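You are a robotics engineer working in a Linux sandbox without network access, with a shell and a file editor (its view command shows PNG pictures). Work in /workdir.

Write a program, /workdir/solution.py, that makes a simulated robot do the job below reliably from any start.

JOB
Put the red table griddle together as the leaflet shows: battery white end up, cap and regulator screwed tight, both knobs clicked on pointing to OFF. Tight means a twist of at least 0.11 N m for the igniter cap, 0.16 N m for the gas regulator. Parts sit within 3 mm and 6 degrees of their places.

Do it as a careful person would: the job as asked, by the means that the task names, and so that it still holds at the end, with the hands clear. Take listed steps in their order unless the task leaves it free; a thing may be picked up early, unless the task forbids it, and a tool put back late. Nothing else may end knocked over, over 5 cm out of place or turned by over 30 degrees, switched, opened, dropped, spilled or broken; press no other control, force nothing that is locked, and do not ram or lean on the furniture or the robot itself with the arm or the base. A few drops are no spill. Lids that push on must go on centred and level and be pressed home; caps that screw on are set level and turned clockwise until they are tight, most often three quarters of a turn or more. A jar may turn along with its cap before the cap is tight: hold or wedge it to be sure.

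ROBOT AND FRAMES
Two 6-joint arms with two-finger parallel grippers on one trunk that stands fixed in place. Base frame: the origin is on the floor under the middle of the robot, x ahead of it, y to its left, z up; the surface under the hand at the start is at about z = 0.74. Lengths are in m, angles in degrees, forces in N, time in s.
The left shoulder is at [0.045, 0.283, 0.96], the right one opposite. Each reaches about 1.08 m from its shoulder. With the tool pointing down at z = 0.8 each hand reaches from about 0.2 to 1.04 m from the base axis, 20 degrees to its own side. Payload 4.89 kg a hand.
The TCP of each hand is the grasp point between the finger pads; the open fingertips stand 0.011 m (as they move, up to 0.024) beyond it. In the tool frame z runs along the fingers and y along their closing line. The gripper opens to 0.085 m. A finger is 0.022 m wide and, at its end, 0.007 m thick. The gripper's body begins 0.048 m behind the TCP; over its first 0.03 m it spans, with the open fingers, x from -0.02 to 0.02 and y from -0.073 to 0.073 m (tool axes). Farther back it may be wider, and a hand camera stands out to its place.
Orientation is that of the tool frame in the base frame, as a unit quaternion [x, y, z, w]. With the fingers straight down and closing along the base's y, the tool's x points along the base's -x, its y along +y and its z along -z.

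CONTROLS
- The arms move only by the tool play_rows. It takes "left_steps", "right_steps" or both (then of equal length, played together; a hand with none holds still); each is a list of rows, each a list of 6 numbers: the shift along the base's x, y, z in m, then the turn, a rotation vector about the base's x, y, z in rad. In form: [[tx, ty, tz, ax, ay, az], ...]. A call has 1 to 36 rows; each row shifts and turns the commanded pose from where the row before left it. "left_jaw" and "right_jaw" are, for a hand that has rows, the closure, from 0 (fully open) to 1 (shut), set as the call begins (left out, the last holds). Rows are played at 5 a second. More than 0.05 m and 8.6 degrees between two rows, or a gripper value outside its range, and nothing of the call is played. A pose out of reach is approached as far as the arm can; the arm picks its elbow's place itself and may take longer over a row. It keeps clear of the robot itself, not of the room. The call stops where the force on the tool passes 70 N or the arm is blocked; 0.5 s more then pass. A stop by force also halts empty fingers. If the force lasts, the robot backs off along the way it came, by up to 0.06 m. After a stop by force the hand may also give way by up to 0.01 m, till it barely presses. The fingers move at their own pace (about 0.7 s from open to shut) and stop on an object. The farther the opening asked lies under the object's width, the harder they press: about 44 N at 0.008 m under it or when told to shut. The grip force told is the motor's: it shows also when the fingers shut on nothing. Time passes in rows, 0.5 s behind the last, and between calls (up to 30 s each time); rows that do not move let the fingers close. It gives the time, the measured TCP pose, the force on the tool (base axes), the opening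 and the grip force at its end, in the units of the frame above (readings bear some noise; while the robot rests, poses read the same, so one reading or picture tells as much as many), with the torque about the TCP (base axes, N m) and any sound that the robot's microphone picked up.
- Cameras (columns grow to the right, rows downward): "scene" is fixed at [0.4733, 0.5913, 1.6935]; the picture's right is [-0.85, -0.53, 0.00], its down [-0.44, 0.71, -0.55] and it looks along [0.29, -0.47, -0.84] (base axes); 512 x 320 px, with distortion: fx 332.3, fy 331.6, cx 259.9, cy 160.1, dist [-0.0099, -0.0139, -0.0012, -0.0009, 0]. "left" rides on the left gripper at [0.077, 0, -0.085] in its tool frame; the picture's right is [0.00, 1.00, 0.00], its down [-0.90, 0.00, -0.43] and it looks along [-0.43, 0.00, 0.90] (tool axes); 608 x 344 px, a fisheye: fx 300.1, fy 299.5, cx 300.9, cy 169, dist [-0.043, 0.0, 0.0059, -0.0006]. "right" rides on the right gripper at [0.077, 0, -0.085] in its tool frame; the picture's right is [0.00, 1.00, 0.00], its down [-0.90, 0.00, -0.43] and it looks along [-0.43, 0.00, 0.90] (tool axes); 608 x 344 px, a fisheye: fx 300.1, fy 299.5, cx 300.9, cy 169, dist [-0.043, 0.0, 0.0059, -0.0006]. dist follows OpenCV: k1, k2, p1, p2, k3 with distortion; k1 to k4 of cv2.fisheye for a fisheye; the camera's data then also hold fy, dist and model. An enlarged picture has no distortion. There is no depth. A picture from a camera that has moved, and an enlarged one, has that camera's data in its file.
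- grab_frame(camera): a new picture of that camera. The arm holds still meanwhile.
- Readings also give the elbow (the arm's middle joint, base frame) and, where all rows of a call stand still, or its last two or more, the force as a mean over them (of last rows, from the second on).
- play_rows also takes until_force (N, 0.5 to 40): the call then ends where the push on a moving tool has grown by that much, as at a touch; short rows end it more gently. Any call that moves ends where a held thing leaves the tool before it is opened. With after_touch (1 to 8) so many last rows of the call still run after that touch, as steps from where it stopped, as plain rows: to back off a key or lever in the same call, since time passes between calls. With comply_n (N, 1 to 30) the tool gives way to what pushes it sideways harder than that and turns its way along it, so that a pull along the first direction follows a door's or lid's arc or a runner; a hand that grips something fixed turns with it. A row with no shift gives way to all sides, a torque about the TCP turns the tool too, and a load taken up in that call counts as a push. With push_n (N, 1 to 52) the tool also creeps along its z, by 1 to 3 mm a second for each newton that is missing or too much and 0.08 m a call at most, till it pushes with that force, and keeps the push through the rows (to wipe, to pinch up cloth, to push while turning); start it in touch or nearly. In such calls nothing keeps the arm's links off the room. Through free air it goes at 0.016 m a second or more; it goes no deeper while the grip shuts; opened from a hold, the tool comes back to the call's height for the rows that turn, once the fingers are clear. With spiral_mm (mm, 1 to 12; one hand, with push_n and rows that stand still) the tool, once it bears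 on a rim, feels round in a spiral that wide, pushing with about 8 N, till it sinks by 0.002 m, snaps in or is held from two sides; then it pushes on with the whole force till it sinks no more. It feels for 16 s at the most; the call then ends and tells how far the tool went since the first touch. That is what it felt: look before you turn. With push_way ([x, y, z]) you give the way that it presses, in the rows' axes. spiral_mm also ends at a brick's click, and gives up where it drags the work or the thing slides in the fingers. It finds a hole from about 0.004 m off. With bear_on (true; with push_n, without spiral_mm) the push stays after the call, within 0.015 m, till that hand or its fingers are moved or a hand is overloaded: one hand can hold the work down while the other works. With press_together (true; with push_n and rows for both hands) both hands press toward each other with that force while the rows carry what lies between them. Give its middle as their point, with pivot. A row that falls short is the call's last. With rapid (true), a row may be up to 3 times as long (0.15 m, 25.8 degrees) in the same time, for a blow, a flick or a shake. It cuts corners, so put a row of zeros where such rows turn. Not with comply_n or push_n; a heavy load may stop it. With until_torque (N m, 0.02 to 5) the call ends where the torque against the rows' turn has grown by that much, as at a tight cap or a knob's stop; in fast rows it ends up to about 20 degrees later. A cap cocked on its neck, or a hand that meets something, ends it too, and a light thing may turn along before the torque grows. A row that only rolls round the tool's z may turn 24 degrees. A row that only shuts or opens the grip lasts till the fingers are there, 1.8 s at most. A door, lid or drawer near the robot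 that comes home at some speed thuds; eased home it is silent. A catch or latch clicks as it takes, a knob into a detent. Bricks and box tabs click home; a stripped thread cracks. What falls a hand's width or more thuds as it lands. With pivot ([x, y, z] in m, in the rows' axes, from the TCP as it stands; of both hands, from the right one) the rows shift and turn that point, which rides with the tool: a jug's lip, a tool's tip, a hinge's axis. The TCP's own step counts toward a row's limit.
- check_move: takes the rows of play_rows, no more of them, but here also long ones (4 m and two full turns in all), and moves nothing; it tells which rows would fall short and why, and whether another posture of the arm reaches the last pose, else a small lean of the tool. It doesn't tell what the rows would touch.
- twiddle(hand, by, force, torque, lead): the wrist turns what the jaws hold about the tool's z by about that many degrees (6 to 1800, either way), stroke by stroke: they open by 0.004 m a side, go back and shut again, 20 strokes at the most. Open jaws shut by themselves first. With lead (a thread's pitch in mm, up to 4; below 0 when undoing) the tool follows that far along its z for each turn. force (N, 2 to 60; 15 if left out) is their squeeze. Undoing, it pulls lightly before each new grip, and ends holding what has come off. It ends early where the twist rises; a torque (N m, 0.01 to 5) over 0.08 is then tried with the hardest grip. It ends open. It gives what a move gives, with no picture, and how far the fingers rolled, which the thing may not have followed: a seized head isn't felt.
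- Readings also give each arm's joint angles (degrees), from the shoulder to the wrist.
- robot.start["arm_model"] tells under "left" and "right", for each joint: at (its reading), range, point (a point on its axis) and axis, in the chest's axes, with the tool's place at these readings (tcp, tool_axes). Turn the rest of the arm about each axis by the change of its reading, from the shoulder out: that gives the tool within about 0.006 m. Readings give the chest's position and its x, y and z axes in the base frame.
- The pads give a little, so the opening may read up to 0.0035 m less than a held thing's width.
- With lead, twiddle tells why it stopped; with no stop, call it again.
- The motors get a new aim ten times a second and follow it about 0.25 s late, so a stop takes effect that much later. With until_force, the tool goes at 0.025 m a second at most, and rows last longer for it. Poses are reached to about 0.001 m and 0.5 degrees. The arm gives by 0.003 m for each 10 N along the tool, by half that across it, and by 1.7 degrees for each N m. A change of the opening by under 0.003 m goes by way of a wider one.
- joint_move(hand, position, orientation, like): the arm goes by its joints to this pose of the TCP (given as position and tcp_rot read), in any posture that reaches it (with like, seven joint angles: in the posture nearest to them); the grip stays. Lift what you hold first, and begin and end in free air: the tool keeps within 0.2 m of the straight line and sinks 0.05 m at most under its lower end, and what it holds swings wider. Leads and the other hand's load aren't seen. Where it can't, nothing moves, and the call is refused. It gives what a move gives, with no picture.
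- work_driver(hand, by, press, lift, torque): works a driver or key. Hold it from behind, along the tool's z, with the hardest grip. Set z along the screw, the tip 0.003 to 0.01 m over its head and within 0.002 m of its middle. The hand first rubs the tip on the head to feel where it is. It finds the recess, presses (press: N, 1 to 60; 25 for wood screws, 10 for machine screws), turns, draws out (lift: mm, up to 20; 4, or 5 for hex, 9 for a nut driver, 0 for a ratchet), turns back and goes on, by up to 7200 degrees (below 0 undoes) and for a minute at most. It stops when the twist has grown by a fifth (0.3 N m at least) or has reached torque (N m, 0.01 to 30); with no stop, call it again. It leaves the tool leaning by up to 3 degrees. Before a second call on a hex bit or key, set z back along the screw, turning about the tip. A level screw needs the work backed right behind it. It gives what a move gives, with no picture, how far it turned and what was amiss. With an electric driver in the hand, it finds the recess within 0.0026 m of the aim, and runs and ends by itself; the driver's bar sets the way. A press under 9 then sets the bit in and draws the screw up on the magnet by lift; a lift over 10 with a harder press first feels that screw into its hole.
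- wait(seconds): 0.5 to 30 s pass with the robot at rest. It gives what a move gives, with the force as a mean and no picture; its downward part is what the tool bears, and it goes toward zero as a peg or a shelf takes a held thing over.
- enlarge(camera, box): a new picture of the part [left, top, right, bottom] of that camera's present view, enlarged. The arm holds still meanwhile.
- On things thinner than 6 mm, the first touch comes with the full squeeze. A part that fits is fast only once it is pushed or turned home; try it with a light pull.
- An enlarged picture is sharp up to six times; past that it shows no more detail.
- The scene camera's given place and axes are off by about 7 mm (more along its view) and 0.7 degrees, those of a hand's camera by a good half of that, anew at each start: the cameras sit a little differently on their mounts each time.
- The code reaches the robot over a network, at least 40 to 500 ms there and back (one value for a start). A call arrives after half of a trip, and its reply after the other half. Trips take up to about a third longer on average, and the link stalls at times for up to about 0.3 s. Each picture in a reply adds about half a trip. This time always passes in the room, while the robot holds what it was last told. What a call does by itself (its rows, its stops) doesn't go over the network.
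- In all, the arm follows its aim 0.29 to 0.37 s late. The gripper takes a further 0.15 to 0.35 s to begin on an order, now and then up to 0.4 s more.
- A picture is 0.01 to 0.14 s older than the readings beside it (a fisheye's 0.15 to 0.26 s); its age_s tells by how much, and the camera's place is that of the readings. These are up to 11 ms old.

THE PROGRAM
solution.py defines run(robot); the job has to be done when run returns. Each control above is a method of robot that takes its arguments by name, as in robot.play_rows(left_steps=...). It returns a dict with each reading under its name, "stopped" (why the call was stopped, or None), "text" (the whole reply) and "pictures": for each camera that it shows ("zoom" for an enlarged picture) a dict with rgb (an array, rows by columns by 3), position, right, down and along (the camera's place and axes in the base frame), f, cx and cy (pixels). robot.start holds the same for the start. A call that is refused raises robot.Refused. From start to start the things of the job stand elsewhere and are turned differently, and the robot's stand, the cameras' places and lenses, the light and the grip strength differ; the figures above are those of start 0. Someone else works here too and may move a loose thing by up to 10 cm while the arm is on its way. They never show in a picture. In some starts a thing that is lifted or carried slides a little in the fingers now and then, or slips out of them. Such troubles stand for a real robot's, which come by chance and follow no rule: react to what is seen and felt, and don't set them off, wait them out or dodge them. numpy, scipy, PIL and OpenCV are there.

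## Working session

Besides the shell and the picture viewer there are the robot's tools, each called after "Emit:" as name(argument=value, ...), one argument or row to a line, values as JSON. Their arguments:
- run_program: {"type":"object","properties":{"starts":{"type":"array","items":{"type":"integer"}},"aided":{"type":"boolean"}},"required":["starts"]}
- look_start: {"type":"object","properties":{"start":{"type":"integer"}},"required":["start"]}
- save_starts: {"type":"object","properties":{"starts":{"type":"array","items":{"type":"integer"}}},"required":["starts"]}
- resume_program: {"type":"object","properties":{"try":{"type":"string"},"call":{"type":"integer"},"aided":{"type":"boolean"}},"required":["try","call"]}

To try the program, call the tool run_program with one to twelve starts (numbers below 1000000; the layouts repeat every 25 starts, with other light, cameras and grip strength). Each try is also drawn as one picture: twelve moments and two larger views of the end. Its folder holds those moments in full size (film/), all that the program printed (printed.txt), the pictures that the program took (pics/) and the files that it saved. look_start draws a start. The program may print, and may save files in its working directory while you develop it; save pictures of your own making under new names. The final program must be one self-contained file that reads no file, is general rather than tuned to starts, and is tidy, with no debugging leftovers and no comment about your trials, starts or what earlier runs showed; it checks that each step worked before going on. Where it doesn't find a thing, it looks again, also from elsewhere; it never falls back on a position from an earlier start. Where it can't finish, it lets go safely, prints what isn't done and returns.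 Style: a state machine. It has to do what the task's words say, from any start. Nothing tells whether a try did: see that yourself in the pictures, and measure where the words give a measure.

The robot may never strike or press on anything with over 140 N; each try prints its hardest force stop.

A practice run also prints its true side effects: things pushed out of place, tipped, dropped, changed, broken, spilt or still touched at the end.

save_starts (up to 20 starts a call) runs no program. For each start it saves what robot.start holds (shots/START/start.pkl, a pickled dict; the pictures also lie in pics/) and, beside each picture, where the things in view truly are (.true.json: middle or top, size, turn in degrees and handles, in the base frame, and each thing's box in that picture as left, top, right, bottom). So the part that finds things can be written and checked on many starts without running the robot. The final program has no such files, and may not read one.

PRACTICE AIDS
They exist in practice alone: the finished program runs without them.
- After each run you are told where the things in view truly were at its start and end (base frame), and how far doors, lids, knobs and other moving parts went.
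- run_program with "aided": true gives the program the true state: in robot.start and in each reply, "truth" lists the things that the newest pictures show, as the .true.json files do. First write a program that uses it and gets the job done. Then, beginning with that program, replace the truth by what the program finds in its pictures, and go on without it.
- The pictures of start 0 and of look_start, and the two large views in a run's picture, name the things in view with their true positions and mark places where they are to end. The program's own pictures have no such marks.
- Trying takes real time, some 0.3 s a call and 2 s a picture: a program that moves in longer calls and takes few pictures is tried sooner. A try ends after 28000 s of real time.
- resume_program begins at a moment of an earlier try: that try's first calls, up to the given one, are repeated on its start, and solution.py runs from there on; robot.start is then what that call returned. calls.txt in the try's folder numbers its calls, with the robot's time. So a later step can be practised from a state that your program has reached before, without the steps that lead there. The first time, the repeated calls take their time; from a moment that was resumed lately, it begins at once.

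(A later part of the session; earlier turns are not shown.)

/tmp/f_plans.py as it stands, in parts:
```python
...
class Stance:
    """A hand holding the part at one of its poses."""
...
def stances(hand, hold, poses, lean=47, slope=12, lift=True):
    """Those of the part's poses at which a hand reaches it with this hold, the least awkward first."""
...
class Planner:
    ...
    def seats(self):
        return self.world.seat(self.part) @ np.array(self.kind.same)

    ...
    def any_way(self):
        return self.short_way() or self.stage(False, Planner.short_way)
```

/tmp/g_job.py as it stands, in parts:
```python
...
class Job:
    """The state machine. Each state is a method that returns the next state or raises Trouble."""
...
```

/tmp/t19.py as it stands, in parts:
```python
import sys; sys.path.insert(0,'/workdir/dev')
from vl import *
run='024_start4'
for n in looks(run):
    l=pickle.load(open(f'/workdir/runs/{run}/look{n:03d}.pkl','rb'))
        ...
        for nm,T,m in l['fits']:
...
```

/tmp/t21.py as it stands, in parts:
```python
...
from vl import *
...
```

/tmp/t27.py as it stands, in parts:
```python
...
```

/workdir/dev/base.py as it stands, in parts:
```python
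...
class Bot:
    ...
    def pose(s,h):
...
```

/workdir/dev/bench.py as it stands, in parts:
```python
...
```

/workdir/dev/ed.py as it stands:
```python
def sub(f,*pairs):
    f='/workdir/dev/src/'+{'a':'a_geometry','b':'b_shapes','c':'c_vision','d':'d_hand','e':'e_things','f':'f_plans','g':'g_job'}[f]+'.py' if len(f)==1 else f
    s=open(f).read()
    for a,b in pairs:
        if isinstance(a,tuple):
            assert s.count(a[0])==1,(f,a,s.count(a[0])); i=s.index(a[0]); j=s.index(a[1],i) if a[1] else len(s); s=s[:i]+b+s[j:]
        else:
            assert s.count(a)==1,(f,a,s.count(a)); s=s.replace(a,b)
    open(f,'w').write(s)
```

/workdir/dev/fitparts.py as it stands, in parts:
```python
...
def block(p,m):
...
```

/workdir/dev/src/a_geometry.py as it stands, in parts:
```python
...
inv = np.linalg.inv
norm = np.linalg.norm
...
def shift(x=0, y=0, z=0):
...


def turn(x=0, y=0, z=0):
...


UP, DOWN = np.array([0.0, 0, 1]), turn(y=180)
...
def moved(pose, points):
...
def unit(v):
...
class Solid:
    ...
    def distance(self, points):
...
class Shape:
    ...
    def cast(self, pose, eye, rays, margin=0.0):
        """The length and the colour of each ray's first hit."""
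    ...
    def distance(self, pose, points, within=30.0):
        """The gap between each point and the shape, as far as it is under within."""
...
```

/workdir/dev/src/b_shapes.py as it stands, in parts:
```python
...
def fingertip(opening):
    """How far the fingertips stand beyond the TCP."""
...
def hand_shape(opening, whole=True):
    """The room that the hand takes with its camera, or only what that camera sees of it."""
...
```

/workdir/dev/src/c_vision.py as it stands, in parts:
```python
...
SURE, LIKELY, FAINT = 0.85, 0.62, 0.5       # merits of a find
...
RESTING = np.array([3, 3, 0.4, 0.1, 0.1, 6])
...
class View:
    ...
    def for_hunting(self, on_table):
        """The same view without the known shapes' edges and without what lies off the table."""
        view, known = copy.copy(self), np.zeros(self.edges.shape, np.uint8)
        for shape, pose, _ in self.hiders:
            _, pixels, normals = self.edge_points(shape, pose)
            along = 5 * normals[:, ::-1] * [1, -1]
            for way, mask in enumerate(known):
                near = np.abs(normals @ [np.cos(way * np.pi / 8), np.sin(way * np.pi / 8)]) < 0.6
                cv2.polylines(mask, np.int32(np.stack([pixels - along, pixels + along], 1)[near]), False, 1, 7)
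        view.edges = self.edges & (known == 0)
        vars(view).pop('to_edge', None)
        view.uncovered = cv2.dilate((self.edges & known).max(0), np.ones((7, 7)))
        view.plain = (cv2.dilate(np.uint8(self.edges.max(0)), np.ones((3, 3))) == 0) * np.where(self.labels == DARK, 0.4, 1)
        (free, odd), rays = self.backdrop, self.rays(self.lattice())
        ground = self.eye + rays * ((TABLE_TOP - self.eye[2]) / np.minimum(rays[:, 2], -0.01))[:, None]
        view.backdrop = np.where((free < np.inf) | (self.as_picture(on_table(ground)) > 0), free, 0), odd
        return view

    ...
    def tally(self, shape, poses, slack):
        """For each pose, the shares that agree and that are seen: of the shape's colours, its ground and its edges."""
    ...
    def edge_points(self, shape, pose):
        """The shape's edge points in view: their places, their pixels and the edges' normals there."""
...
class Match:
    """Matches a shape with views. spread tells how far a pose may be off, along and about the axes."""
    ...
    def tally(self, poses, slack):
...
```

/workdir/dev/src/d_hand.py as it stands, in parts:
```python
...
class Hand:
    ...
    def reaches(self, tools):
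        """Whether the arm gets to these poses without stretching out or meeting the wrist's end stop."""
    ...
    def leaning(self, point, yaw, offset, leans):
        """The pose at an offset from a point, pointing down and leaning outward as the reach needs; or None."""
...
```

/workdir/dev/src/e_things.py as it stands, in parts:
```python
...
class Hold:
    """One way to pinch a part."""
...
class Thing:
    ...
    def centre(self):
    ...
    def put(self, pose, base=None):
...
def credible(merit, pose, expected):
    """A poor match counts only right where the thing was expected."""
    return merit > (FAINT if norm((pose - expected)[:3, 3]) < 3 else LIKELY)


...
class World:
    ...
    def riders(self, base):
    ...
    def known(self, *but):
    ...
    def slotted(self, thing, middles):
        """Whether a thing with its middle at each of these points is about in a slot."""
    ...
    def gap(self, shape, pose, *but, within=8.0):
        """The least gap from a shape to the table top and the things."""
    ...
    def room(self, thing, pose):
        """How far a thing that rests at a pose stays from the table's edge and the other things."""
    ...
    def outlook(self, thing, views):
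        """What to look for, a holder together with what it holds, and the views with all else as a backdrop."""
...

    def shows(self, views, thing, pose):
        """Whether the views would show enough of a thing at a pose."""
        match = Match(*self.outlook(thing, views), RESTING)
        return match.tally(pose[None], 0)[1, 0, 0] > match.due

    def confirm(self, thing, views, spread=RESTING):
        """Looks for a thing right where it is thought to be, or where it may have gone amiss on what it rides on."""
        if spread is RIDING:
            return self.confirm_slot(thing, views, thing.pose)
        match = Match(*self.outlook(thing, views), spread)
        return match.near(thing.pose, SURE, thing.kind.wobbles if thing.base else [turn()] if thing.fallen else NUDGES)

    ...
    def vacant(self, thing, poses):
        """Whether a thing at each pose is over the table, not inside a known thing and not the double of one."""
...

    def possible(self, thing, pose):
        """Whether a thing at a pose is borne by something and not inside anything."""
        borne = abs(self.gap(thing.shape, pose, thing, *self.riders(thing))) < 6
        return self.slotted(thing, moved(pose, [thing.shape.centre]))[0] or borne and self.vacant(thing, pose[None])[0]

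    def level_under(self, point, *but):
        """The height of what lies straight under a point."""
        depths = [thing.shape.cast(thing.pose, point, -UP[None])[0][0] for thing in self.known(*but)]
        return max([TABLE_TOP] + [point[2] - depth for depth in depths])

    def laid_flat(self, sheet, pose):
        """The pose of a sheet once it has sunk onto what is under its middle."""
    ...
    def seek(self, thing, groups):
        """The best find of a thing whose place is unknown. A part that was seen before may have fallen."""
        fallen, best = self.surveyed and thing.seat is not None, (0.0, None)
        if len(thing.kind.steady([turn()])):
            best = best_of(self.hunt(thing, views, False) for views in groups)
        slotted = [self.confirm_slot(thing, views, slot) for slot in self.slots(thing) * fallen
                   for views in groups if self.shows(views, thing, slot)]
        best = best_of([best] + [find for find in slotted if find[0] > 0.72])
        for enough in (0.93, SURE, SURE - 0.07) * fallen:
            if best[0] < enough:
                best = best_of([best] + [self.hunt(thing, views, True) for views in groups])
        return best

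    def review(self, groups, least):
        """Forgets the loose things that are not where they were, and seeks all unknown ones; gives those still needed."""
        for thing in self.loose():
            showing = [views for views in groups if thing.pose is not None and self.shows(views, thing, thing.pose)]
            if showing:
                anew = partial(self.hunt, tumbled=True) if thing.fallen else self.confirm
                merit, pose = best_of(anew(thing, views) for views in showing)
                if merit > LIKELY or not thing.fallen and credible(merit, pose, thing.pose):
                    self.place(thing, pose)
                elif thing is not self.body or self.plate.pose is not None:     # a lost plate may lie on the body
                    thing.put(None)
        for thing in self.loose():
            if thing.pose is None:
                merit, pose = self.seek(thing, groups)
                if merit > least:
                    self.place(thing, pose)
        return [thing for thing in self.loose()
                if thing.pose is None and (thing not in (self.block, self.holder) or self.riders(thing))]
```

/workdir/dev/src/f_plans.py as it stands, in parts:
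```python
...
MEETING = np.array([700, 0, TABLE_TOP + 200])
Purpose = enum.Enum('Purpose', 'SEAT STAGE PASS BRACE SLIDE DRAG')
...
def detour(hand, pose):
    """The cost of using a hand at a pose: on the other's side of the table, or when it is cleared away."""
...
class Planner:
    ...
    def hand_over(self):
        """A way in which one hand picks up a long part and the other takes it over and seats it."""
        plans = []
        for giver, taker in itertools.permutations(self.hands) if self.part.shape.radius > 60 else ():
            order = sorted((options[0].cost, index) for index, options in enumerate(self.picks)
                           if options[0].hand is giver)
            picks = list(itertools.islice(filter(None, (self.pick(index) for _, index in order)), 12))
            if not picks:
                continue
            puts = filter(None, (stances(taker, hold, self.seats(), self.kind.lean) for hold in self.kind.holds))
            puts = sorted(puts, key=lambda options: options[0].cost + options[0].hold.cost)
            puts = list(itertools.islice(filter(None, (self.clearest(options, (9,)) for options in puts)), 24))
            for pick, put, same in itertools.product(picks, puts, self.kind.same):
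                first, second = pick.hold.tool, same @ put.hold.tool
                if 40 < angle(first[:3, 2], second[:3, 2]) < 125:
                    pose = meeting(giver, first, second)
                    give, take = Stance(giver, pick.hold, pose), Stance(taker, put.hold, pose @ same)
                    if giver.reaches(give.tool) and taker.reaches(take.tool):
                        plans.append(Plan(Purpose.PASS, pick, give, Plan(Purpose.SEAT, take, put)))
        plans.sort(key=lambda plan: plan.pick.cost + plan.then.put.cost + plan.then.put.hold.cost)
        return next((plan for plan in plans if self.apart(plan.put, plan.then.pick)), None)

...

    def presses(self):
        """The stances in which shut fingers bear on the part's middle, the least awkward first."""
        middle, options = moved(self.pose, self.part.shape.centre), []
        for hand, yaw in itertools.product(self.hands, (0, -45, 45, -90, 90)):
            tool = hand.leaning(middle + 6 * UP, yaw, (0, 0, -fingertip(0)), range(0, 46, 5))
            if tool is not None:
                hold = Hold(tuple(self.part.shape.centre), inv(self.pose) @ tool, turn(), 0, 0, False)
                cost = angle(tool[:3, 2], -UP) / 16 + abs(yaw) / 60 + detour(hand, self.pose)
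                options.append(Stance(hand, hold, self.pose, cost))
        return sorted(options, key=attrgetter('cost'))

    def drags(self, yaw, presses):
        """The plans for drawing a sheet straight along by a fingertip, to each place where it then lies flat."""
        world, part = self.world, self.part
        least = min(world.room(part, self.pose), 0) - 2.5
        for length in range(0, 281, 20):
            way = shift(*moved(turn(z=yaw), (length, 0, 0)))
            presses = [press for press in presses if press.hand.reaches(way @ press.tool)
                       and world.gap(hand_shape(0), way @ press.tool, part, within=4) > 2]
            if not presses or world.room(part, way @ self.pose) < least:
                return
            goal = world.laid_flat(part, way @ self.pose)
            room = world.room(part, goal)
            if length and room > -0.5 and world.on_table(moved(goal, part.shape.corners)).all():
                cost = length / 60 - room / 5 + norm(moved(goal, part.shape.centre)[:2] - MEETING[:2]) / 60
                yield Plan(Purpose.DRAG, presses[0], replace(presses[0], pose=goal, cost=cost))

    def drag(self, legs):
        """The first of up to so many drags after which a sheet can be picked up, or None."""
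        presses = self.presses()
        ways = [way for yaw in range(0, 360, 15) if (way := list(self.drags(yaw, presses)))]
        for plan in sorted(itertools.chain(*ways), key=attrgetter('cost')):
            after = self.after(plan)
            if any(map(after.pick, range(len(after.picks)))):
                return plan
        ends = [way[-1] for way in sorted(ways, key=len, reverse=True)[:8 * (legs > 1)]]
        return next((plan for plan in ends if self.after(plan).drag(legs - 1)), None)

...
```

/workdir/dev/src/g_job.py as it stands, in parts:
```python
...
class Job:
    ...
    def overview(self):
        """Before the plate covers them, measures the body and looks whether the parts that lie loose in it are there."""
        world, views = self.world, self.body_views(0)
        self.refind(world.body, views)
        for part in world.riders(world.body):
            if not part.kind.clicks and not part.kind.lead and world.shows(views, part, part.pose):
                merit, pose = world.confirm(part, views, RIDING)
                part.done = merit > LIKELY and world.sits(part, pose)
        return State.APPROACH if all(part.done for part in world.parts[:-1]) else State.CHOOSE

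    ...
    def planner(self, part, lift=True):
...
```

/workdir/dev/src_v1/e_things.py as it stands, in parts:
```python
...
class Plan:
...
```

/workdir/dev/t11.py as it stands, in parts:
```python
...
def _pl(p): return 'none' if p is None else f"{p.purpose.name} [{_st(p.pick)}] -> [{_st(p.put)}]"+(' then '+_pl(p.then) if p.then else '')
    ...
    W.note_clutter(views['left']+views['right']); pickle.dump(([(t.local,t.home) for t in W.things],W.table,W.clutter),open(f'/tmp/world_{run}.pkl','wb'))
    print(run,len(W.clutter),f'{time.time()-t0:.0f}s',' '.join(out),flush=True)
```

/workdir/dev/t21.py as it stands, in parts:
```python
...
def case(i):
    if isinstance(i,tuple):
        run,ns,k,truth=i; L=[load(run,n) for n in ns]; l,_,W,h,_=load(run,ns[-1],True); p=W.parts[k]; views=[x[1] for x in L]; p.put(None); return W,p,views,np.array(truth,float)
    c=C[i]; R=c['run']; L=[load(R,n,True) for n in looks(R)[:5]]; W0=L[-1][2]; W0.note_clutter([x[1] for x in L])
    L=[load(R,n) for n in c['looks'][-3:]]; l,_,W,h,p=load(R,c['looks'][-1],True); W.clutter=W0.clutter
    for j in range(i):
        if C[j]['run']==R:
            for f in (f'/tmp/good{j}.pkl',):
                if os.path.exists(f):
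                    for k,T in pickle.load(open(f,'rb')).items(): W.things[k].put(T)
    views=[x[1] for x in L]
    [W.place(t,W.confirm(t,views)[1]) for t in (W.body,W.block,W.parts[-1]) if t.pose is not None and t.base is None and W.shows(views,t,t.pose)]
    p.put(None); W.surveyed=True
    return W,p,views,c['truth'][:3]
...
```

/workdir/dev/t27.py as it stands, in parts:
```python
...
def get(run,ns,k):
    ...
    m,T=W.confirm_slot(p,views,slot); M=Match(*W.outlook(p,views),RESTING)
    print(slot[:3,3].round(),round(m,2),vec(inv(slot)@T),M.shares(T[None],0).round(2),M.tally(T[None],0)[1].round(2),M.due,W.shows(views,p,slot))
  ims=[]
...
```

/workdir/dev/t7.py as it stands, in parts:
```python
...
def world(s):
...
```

View /workdir/pics/v.png

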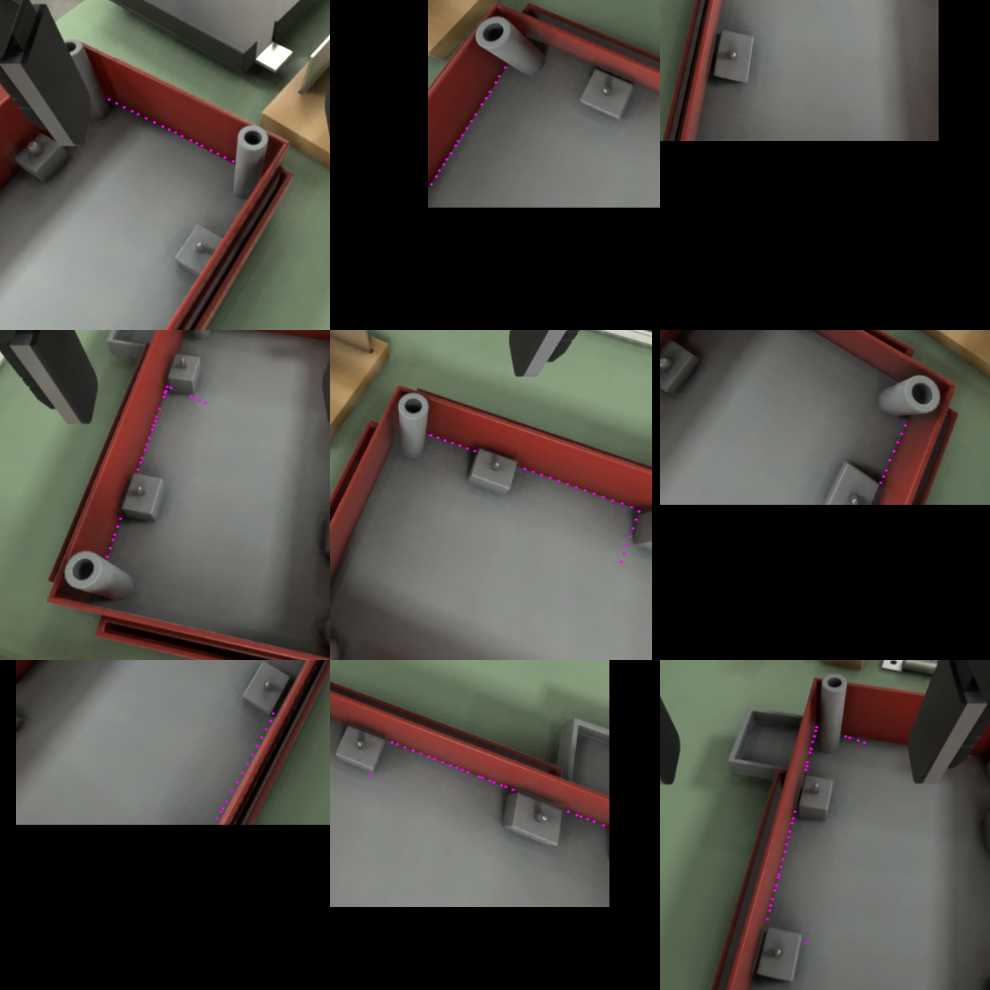

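```bash
cd /workdir/dev; export OMP_NUM_THREADS=1; cat > /tmp/e3.py <<'E'
import sys; sys.path.insert(0,'/workdir/dev')
from ed import sub
sub('c',
("""        for shape, pose, _ in self.hiders:
            _, pixels, normals = self.edge_points(shape, pose)
""","""        for hider in self.hiders:
            view.hiders = [other for other in self.hiders if other is not hider]
            _, pixels, normals = view.edge_points(*hider[:2])
"""),
("        view.edges = self.edges & (known == 0)\n","        view.hiders, view.edges = self.hiders, self.edges & (known == 0)\n"))
sub('e',
("    return merit > (FAINT if norm((pose - expected)[:3, 3]) < 3 else LIKELY)","    return merit > np.interp(norm((pose - expected)[:3, 3]), (2.5, 4, 15), (FAINT, LIKELY, 0.74))"),
(("    def shows(self","    def confirm(self"),
'''    def shown(self, views, thing, pose):
        """How much the views would show of a thing at a pose; 1 is just enough."""
        match = Match(*self.outlook(thing, views), RESTING)
        return match.tally(pose[None], 0)[1, 0, 0] / match.due

'''),
("for views in groups if self.shows(views, thing, slot)]","for views in groups if self.shown(views, thing, slot) > 1 + 1.2 * thing.kind.sheet]"),
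("and self.shows(views, thing, thing.pose)]","and self.shown(views, thing, thing.pose) > 1]"),
("if merit > LIKELY or not thing.fallen and credible(merit, pose, thing.pose):","if merit > LIKELY * thing.fallen and credible(merit, pose, thing.pose):"),
(("    def possible(self","    def level_under"),
'''    def possible(self, thing, pose):
        """Whether a thing at a pose is borne by something, and neither lies in anything nor passes through it."""
        middle, but = moved(pose, thing.shape.centre), [thing, *self.riders(thing)]
        arms = 0.85 * (moved(pose, thing.shape.corners) - middle)
        pierced = any((other.shape.cast(other.pose, middle + 1.5 * UP, unit(arms), 1.2)[0] < norm(arms, axis=1)).any()
                      for other in self.known(*but) * thing.kind.sheet)
        borne = abs(self.gap(thing.shape, pose, *but)) < 6
        return self.slotted(thing, middle[None])[0] or borne and not pierced and self.vacant(thing, pose[None])[0]

'''))
sub('g',("world.shows(views, part, part.pose):","world.shown(views, part, part.pose) > 1:"))
sub('f',("stances(taker, hold, self.seats(), self.kind.lean)","stances(taker, hold, self.seats())"),
(("        for length in range(0, 281, 20):","            goal = world.laid_flat"),
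'''        for length in range(0, 341, 20):
            way = shift(*moved(turn(z=yaw), (length, 0, 0)))
            presses = [press for press in presses if press.hand.reaches(way @ press.tool)
                       and world.gap(hand_shape(0), way @ press.tool, part, within=4) > 2]
            if not presses or world.room(part, way @ self.pose) < least:
                return
'''))
E
python /tmp/e3.py; sed -i 's/W.shows(views,t,t.pose)/W.shown(views,t,t.pose)>1/' t21.py; sed -i 's/W.shows(views,p,slot)/W.shown(views,p,slot)/' t27.py; grep -n "shows(" *.py | cut -c1-120; cat > t28.py <<'E'
from t27 import *
from t11 import _pl
for run,n,k in (('029_start78',74,7),('029_start80',67,7),('029_start77',141,9)):
    W,p,views=get(run,[n],k); job=Job(_R); job.world=W; job.part=p; P=job.planner(p); pr=P.presses(); print(run,p.centre.round(),W.block.pose[:3,3].round(),len(pr))
    if k==9: print(_pl(P.any_way())); continue
    for yaw in range(0,360,15):
        w=list(P.drags(yaw,pr))
        if w: print(yaw,len(w),moved(w[-1].put.pose,p.shape.centre).round())
    c=W.clutter; print(c[(c[:,0]<1130)&(c[:,1]>150)][:,:2].round().tolist())
E
python t28.py
```

```text
t19.py:20:        for t in [p] if st=='CHECK' else [t for t in W.riders(W.body) if not t.kind.clicks and not t.kind.lead
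t8.py:17:    [W.place(t,W.confirm(t,views)[1]) for t in (W.body,W.block,W.parts[-1]) if t.pose is not None and t.base isTraceback (most recent call last):
  File "/workdir/dev/t28.py", line 4, in <module>
    W,p,views=get(run,[n],k); job=Job(_R); job.world=W; job.part=p; P=job.planner(p); pr=P.presses(); print(run,p.centre.round(),W.block.pose[:3,3].round(),len(pr))
                                      ^^
NameError: name '_R' is not defined
```

```bash
cd /workdir/dev; export OMP_NUM_THREADS=1; sed -i -E 's/W\.shows\(([a-z]+),t,t\.pose\)/W.shown(\1,t,t.pose)>1/' t19.py t8.py; grep -c "shows(" t19.py t8.py; sed -i '1a from vl import _R' t28.py; python t28.py
```

```text
t19.py:0
t8.py:0
029_start78 [1000.  369.  742.] [915. 432. 740.] 5
0 1 [1020.  369.  742.]
15 1 [1019.  374.  742.]
30 1 [1017.  379.  742.]
45 1 [1014.  383.  742.]
60 2 [1020.  404.  742.]
75 4 [1020.  447.  742.]
90 2 [1000.  409.  742.]
255 2 [989. 331. 742.]
270 7 [1000.  229.  742.]
285 3 [1015.  311.  742.]
300 1 [1010.  352.  742.]
315 1 [1014.  355.  742.]
330 1 [1017.  359.  742.]
345 1 [1019.  364.  742.]
[[1129.0, 153.0], [585.0, 160.0], [1086.0, 161.0], [1097.0, 171.0], [1105.0, 169.0], [1121.0, 161.0], [585.0, 175.0], [1081.0, 180.0], [1089.0, 178.0], [1105.0, 175.0], [1121.0, 177.0], [571.0, 202.0], [579.0, 200.0], [1081.0, 190.0], [1089.0, 189.0], [1105.0, 191.0], [1121.0, 188.0], [558.0, 206.0], [563.0, 205.0], [579.0, 203.0], [1081.0, 206.0], [1089.0, 204.0], [1105.0, 207.0], [1118.0, 216.0], [558.0, 218.0], [563.0, 220.0], [579.0, 218.0], [1081.0, 222.0], [1093.0, 230.0], [1105.0, 223.0], [1118.0, 221.0], [558.0, 233.0], [563.0, 235.0], [579.0, 233.0], [1087.0, 235.0], [1093.0, 234.0], [1105.0, 233.0], [1118.0, 235.0], [558.0, 248.0], [563.0, 249.0], [579.0, 249.0], [1087.0, 249.0],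 [1093.0, 248.0], [1105.0, 251.0], [1118.0, 250.0], [558.0, 263.0], [563.0, 264.0], [579.0, 264.0], [1087.0, 263.0], [1093.0, 267.0], [1105.0, 265.0], [1118.0, 264.0], [558.0, 280.0], [563.0, 279.0], [578.0, 279.0], [1087.0, 282.0], [1093.0, 281.0], [1106.0, 280.0], [1118.0, 278.0], [558.0, 295.0], [563.0, 294.0], [558.0, 310.0], [563.0, 309.0], [578.0, 310.0], [558.0, 325.0], [563.0, 324.0], [578.0, 325.0], [558.0, 340.0], [563.0, 339.0], [578.0, 340.0], [558.0, 355.0], [563.0, 354.0], [578.0, 353.0], [558.0, 370.0], [563.0, 369.0], [578.0, 368.0], [558.0, 384.0], [563.0, 384.0], [578.0, 383.0], [558.0, 399.0], [563.0, 399.0], [578.0, 399.0], [558.0, 414.0], [563.0, 414.0], [578.0, 414.0], [558.0, 429.0], [563.0, 429.0], [578.0, 429.0], [558.0, 444.0], [563.0, 444.0], [578.0, 444.0], [558.0, 459.0], [563.0, 459.0], [578.0, 460.0], [558.0, 474.0], [563.0, 474.0], [578.0, 475.0], [558.0, 488.0], [563.0, 489.0], [578.0, 490.0], [558.0, 503.0], [563.0, 504.0], [578.0, 503.0], [558.0, 518.0], [563.0, 519.0], [578.0, 518.0], [558.0, 533.0], [563.0, 534.0], [578.0, 533.0], [558.0, 548.0], [563.0, 549.0], [578.0, 548.0], [558.0, 563.0], [563.0, 564.0], [578.0, 564.0], [558.0, 587.0], [563.0, 585.0], [586.0, 578.0], [558.0, 595.0], [563.0, 594.0], [586.0, 599.0], [558.0, 610.0], [563.0, 609.0], [586.0, 609.0], [558.0, 625.0], [563.0, 624.0], [586.0, 624.0], [558.0, 640.0], [563.0, 639.0], [586.0, 640.0], [586.0, 655.0]]
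029_start80 [1056.  345.  742.] [913. 414. 740.] 5
75 1 [1061.  364.  742.]
90 9 [1056.  525.  742.]
105 7 [1020.  480.  742.]
120 4 [1016.  414.  742.]
135 3 [1014.  387.  742.]
150 3 [1004.  375.  742.]
165 3 [998. 360. 742.]
180 3 [996. 345. 742.]
195 3 [998. 329. 742.]
210 4 [987. 305. 742.]
225 6 [971. 260. 742.]
240 6 [996. 241. 742.]
255 13 [989.  93. 742.]
270 2 [1056.  305.  742.]
[[576.0, 158.0], [578.0, 158.0], [1059.0, 159.0], [1073.0, 160.0], [1088.0, 161.0], [1104.0, 162.0], [1119.0, 162.0], [576.0, 173.0], [578.0, 173.0], [1059.0, 174.0], [1073.0, 175.0], [1088.0, 176.0], [1106.0, 184.0], [1122.0, 175.0], [565.0, 202.0], [578.0, 198.0], [1066.0, 190.0], [1075.0, 200.0], [1090.0, 192.0], [1106.0, 189.0], [1122.0, 192.0], [558.0, 204.0], [563.0, 203.0], [578.0, 204.0], [1060.0, 208.0], [1075.0, 206.0], [1090.0, 203.0], [1106.0, 205.0], [1122.0, 203.0], [558.0, 219.0], [563.0, 218.0], [578.0, 219.0], [1059.0, 219.0], [1074.0, 221.0], [1090.0, 219.0], [1105.0, 221.0], [1120.0, 226.0], [558.0, 234.0], [563.0, 235.0], [578.0, 234.0], [558.0, 248.0], [565.0, 250.0], [580.0, 249.0], [558.0, 263.0], [565.0, 264.0], [580.0, 264.0], [558.0, 278.0], [565.0, 279.0], [580.0, 279.0], [557.0, 295.0], [565.0, 294.0], [580.0, 294.0], [557.0, 310.0], [565.0, 309.0], [580.0, 309.0], [557.0, 325.0], [565.0, 324.0], [580.0, 325.0], [557.0, 339.0], [565.0, 338.0], [580.0, 340.0], [557.0, 354.0], [565.0, 353.0], [580.0, 355.0], [557.0, 369.0], [564.0, 368.0], [579.0, 370.0], [557.0, 383.0], [564.0, 383.0], [579.0, 385.0], [557.0, 398.0], [564.0, 398.0], [579.0, 400.0], [557.0, 415.0], [564.0, 415.0], [579.0, 415.0], [557.0, 430.0], [564.0, 430.0], [579.0, 430.0], [557.0, 444.0], [564.0, 445.0], [579.0, 445.0], [557.0, 459.0], [564.0, 459.0], [579.0, 460.0], [557.0, 474.0], [564.0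, 474.0], [579.0, 475.0], [557.0, 488.0], [564.0, 489.0], [579.0, 490.0], [557.0, 503.0], [564.0, 504.0], [579.0, 505.0], [557.0, 520.0], [564.0, 518.0], [579.0, 520.0], [557.0, 535.0], [564.0, 533.0], [579.0, 535.0], [556.0, 549.0], [564.0, 548.0], [579.0, 550.0], [556.0, 564.0], [564.0, 565.0], [579.0, 565.0], [556.0, 578.0], [564.0, 580.0], [586.0, 579.0], [556.0, 593.0], [564.0, 594.0], [556.0, 610.0], [563.0, 609.0], [578.0, 613.0], [556.0, 624.0], [563.0, 633.0], [561.0, 638.0], [563.0, 638.0], [578.0, 643.0], [1066.0, 805.0]]
029_start77 [869. 365. 741.] [968. 376. 740.] 5
PASS [l w52+7 c8.7 lean0 hd-80] -> [l w52+20.0 c0.0 lean45 hd31] then SEAT [r w3+20.0 c0.0 lean45 hd-0] -> [r w3+9 c2.5 lean23 hd2]
```

```bash
cd /workdir/dev; export OMP_NUM_THREADS=1; cat > /tmp/e4.py <<'E'
import sys; sys.path.insert(0,'/workdir/dev')
from ed import sub
sub('f',
(("    def presses(self):","    def drag(self, legs):"),
'''    def presses(self):
        """The stances in which shut fingers bear on the part's middle, the least awkward first."""
        middle, options = moved(self.pose, self.part.shape.centre), []
        for hand, yaw, lean in itertools.product(self.hands, (0, -45, 45, -90, 90), (0, 15, 35)):
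            tool = hand.leaning(middle + 6 * UP, yaw, (0, 0, -fingertip(0)), [lean])
            if tool is not None:
                hold = Hold(tuple(self.part.shape.centre), inv(self.pose) @ tool, turn(), 0, 0, False)
                options.append(Stance(hand, hold, self.pose, lean / 16 + abs(yaw) / 60 + detour(hand, self.pose)))
        return sorted(options, key=attrgetter('cost'))

    def drags(self, yaw, presses):
        """The plans for drawing a sheet straight along by a fingertip, to each place where it then lies flat."""
        world, part, planned = self.world, self.part, 1

        def margins(pose):
            return np.array([world.room(part, pose), part.shape.distance(pose, world.clutter).min(initial=30)])

        def clear(press, way):
            return press.hand.reaches(way @ press.tool) and world.gap(hand_shape(0), way @ press.tool, part, within=4) > 2

        least = np.minimum(margins(self.pose), (0, 25)) - 2.5
        ways = (shift(*moved(turn(z=yaw), (length, 0, 0))) for length in range(0, 341, 20))
        ways = list(itertools.takewhile(lambda way: (margins(way @ self.pose) > least).all(), ways))
        for press in itertools.takewhile(lambda _: planned < len(ways), presses):
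            for way in list(itertools.takewhile(partial(clear, press), ways))[planned:]:
                goal, planned = world.laid_flat(part, way @ self.pose), planned + 1
                room = world.room(part, goal)
                if room > -0.5:
                    cost = planned / 3 - room / 5 + norm(moved(goal, part.shape.centre)[:2] - MEETING[:2]) / 60
                    yield Plan(Purpose.DRAG, press, replace(press, pose=goal, cost=cost))

'''))
E
python /tmp/e4.py; cat > t28.py <<'E'
from t27 import *
from vl import _R
from t11 import _pl
for run,n,k in [(('029_start78',74,7),('029_start80',67,7))[int(sys.argv[1])]]+[('029_start80',46,7)]*int(sys.argv[1]):
    W,p,views=get(run,[n],k); job=Job(_R); job.world=W; job.part=p
    for k in range(5):
        t0=time.time(); plan=job.planner(p).any_way()
        print(run,k,p.centre.round(),p.pose[2,:3].round(2),(_pl(plan)+str(moved(plan.put.pose,p.shape.centre).round()) if plan else None),f'{time.time()-t0:.0f}s',flush=True)
        if plan is None or plan.purpose not in(Purpose.DRAG,Purpose.STAGE): break
        p.put(plan.put.pose)
E
(python t28.py 0 >/tmp/a.txt 2>&1 & python t28.py 1 > /tmp/b.txt 2>&1; wait); cat /tmp/a.txt /tmp/b.txt
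```

```text
029_start78 0 [1000.  369.  742.] [-1. -0.  0.] None 19s
029_start80 0 [1056.  345.  742.] [-1.  0. -0.] DRAG [l w0+20.0 c3.7 lean35 hd-89] -> [l w0+20.0 c17.0 lean35 hd-89][1056.  685.  742.] 3s
029_start80 1 [1056.  685.  742.] [-1.  0.  0.] DRAG [l w0+20.0 c3.7 lean35 hd-93] -> [l w0+20.0 c9.6 lean35 hd-93][952. 625. 742.] 1s
029_start80 2 [952. 625. 742.] [-1.  0.  0.] PASS [l w52+10 c6.0 lean0 hd72] -> [l w52+20.0 c0.0 lean45 hd-125] then SEAT [r w3+20.0 c0.0 lean45 hd0] -> [r w3+9 c5.3 lean45 hd89][693.   7. 919.] 0s
029_start80 0 [977. 383. 759.] [-0.94  0.11  0.32] PASS [l w52+20 c8.8 lean42 hd-122] -> [l w52+20.0 c0.0 lean60 hd125] then SEAT [r w3+20.0 c0.0 lean60 hd125] -> [r w3+9 c5.3 lean45 hd89][699.  15. 921.] 0s
```

```bash
cd /workdir; ls; ls dev dev/src runs 2>/dev/null | head -150; wc -l dev/src/*
```

```text
dev
pics
runs
shots
solution.py
start0
dev:
ba.pkl
ba.py
ba2.pkl
ba2.py
ba3.pkl
ba3.py
base.py
bench.py
body.json
body.png
build.py
chk.py
col.pkl
col.py
d12.py
drops.pkl
drops.py
ed.py
exp.py
f_job_old.py
fit2.py
fitbody.py
fitparts.py
geo.py
leaf.png
lg.py
lib.py
m.png
m2.png
mont.py
mr.py
mv.py
mv_0.json
mv_1.json
mv_10.json
mv_11.json
mv_2.json
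mv_3.json
mv_4.json
mv_5.json
mv_6.json
mv_7.json
mv_8.json
mv_9.json
mv_a.txt
mv_b.txt
o_bodyL_0.png
o_bodyL_1.png
o_bodyL_2.png
o_bodyL_3.png
o_bodyL_5.png
o_bodyL_6.png
o_bodyL_7.png
o_bodyL_8.png
o_bodyL_9.png
o_bodyR_0.png
o_bodyR_1.png
o_bodyR_2.png
o_bodyR_3.png
o_bodyR_5.png
o_bodyR_6.png
o_bodyR_8.png
ortho.py
seats.py
src
src_v1
src_v2
src_v3
src_v4
src_v5
t1.py
t1.txt
t10.py
t11.py
t12.py
t13.py
t14.py
t15.py
t19.py
t2.py
t20.py
t21.py
t22.py
t23.py
t24.py
t25.py
t26.py
t27.py
t28.py
t3.py
t4.py
t4b.txt
t5.py
t6.py
t7.py
t7a.txt
t7b.txt
t8.py
t8a.txt
t8b.txt
t9.py
top.py
tri.py
vl.py
wrap.py
wrap_old.py
x1.py
x2.py

dev/src:
a_geometry.py
b_shapes.py
c_vision.py
d_hand.py
e_things.py
f_plans.py
g_job.py

runs:
002_start1
003_start0
004_start0
005_start0
006_start0
007_start0
008_start0
009_start0
010_start0
011_start0
012_start0
012_start1
012_start10
012_start11
012_start2
012_start3
012_start4
012_start5
012_start6
012_start7
012_start8
012_start9
013_start0
014_start0
014_start1
014_start2
014_start3
015_start0
015_start1
015_start2
   208 dev/src/a_geometry.py
   114 dev/src/b_shapes.py
   423 dev/src/c_vision.py
   183 dev/src/d_hand.py
   463 dev/src/e_things.py
   219 dev/src/f_plans.py
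   615 dev/src/g_job.py
  2225 total
```

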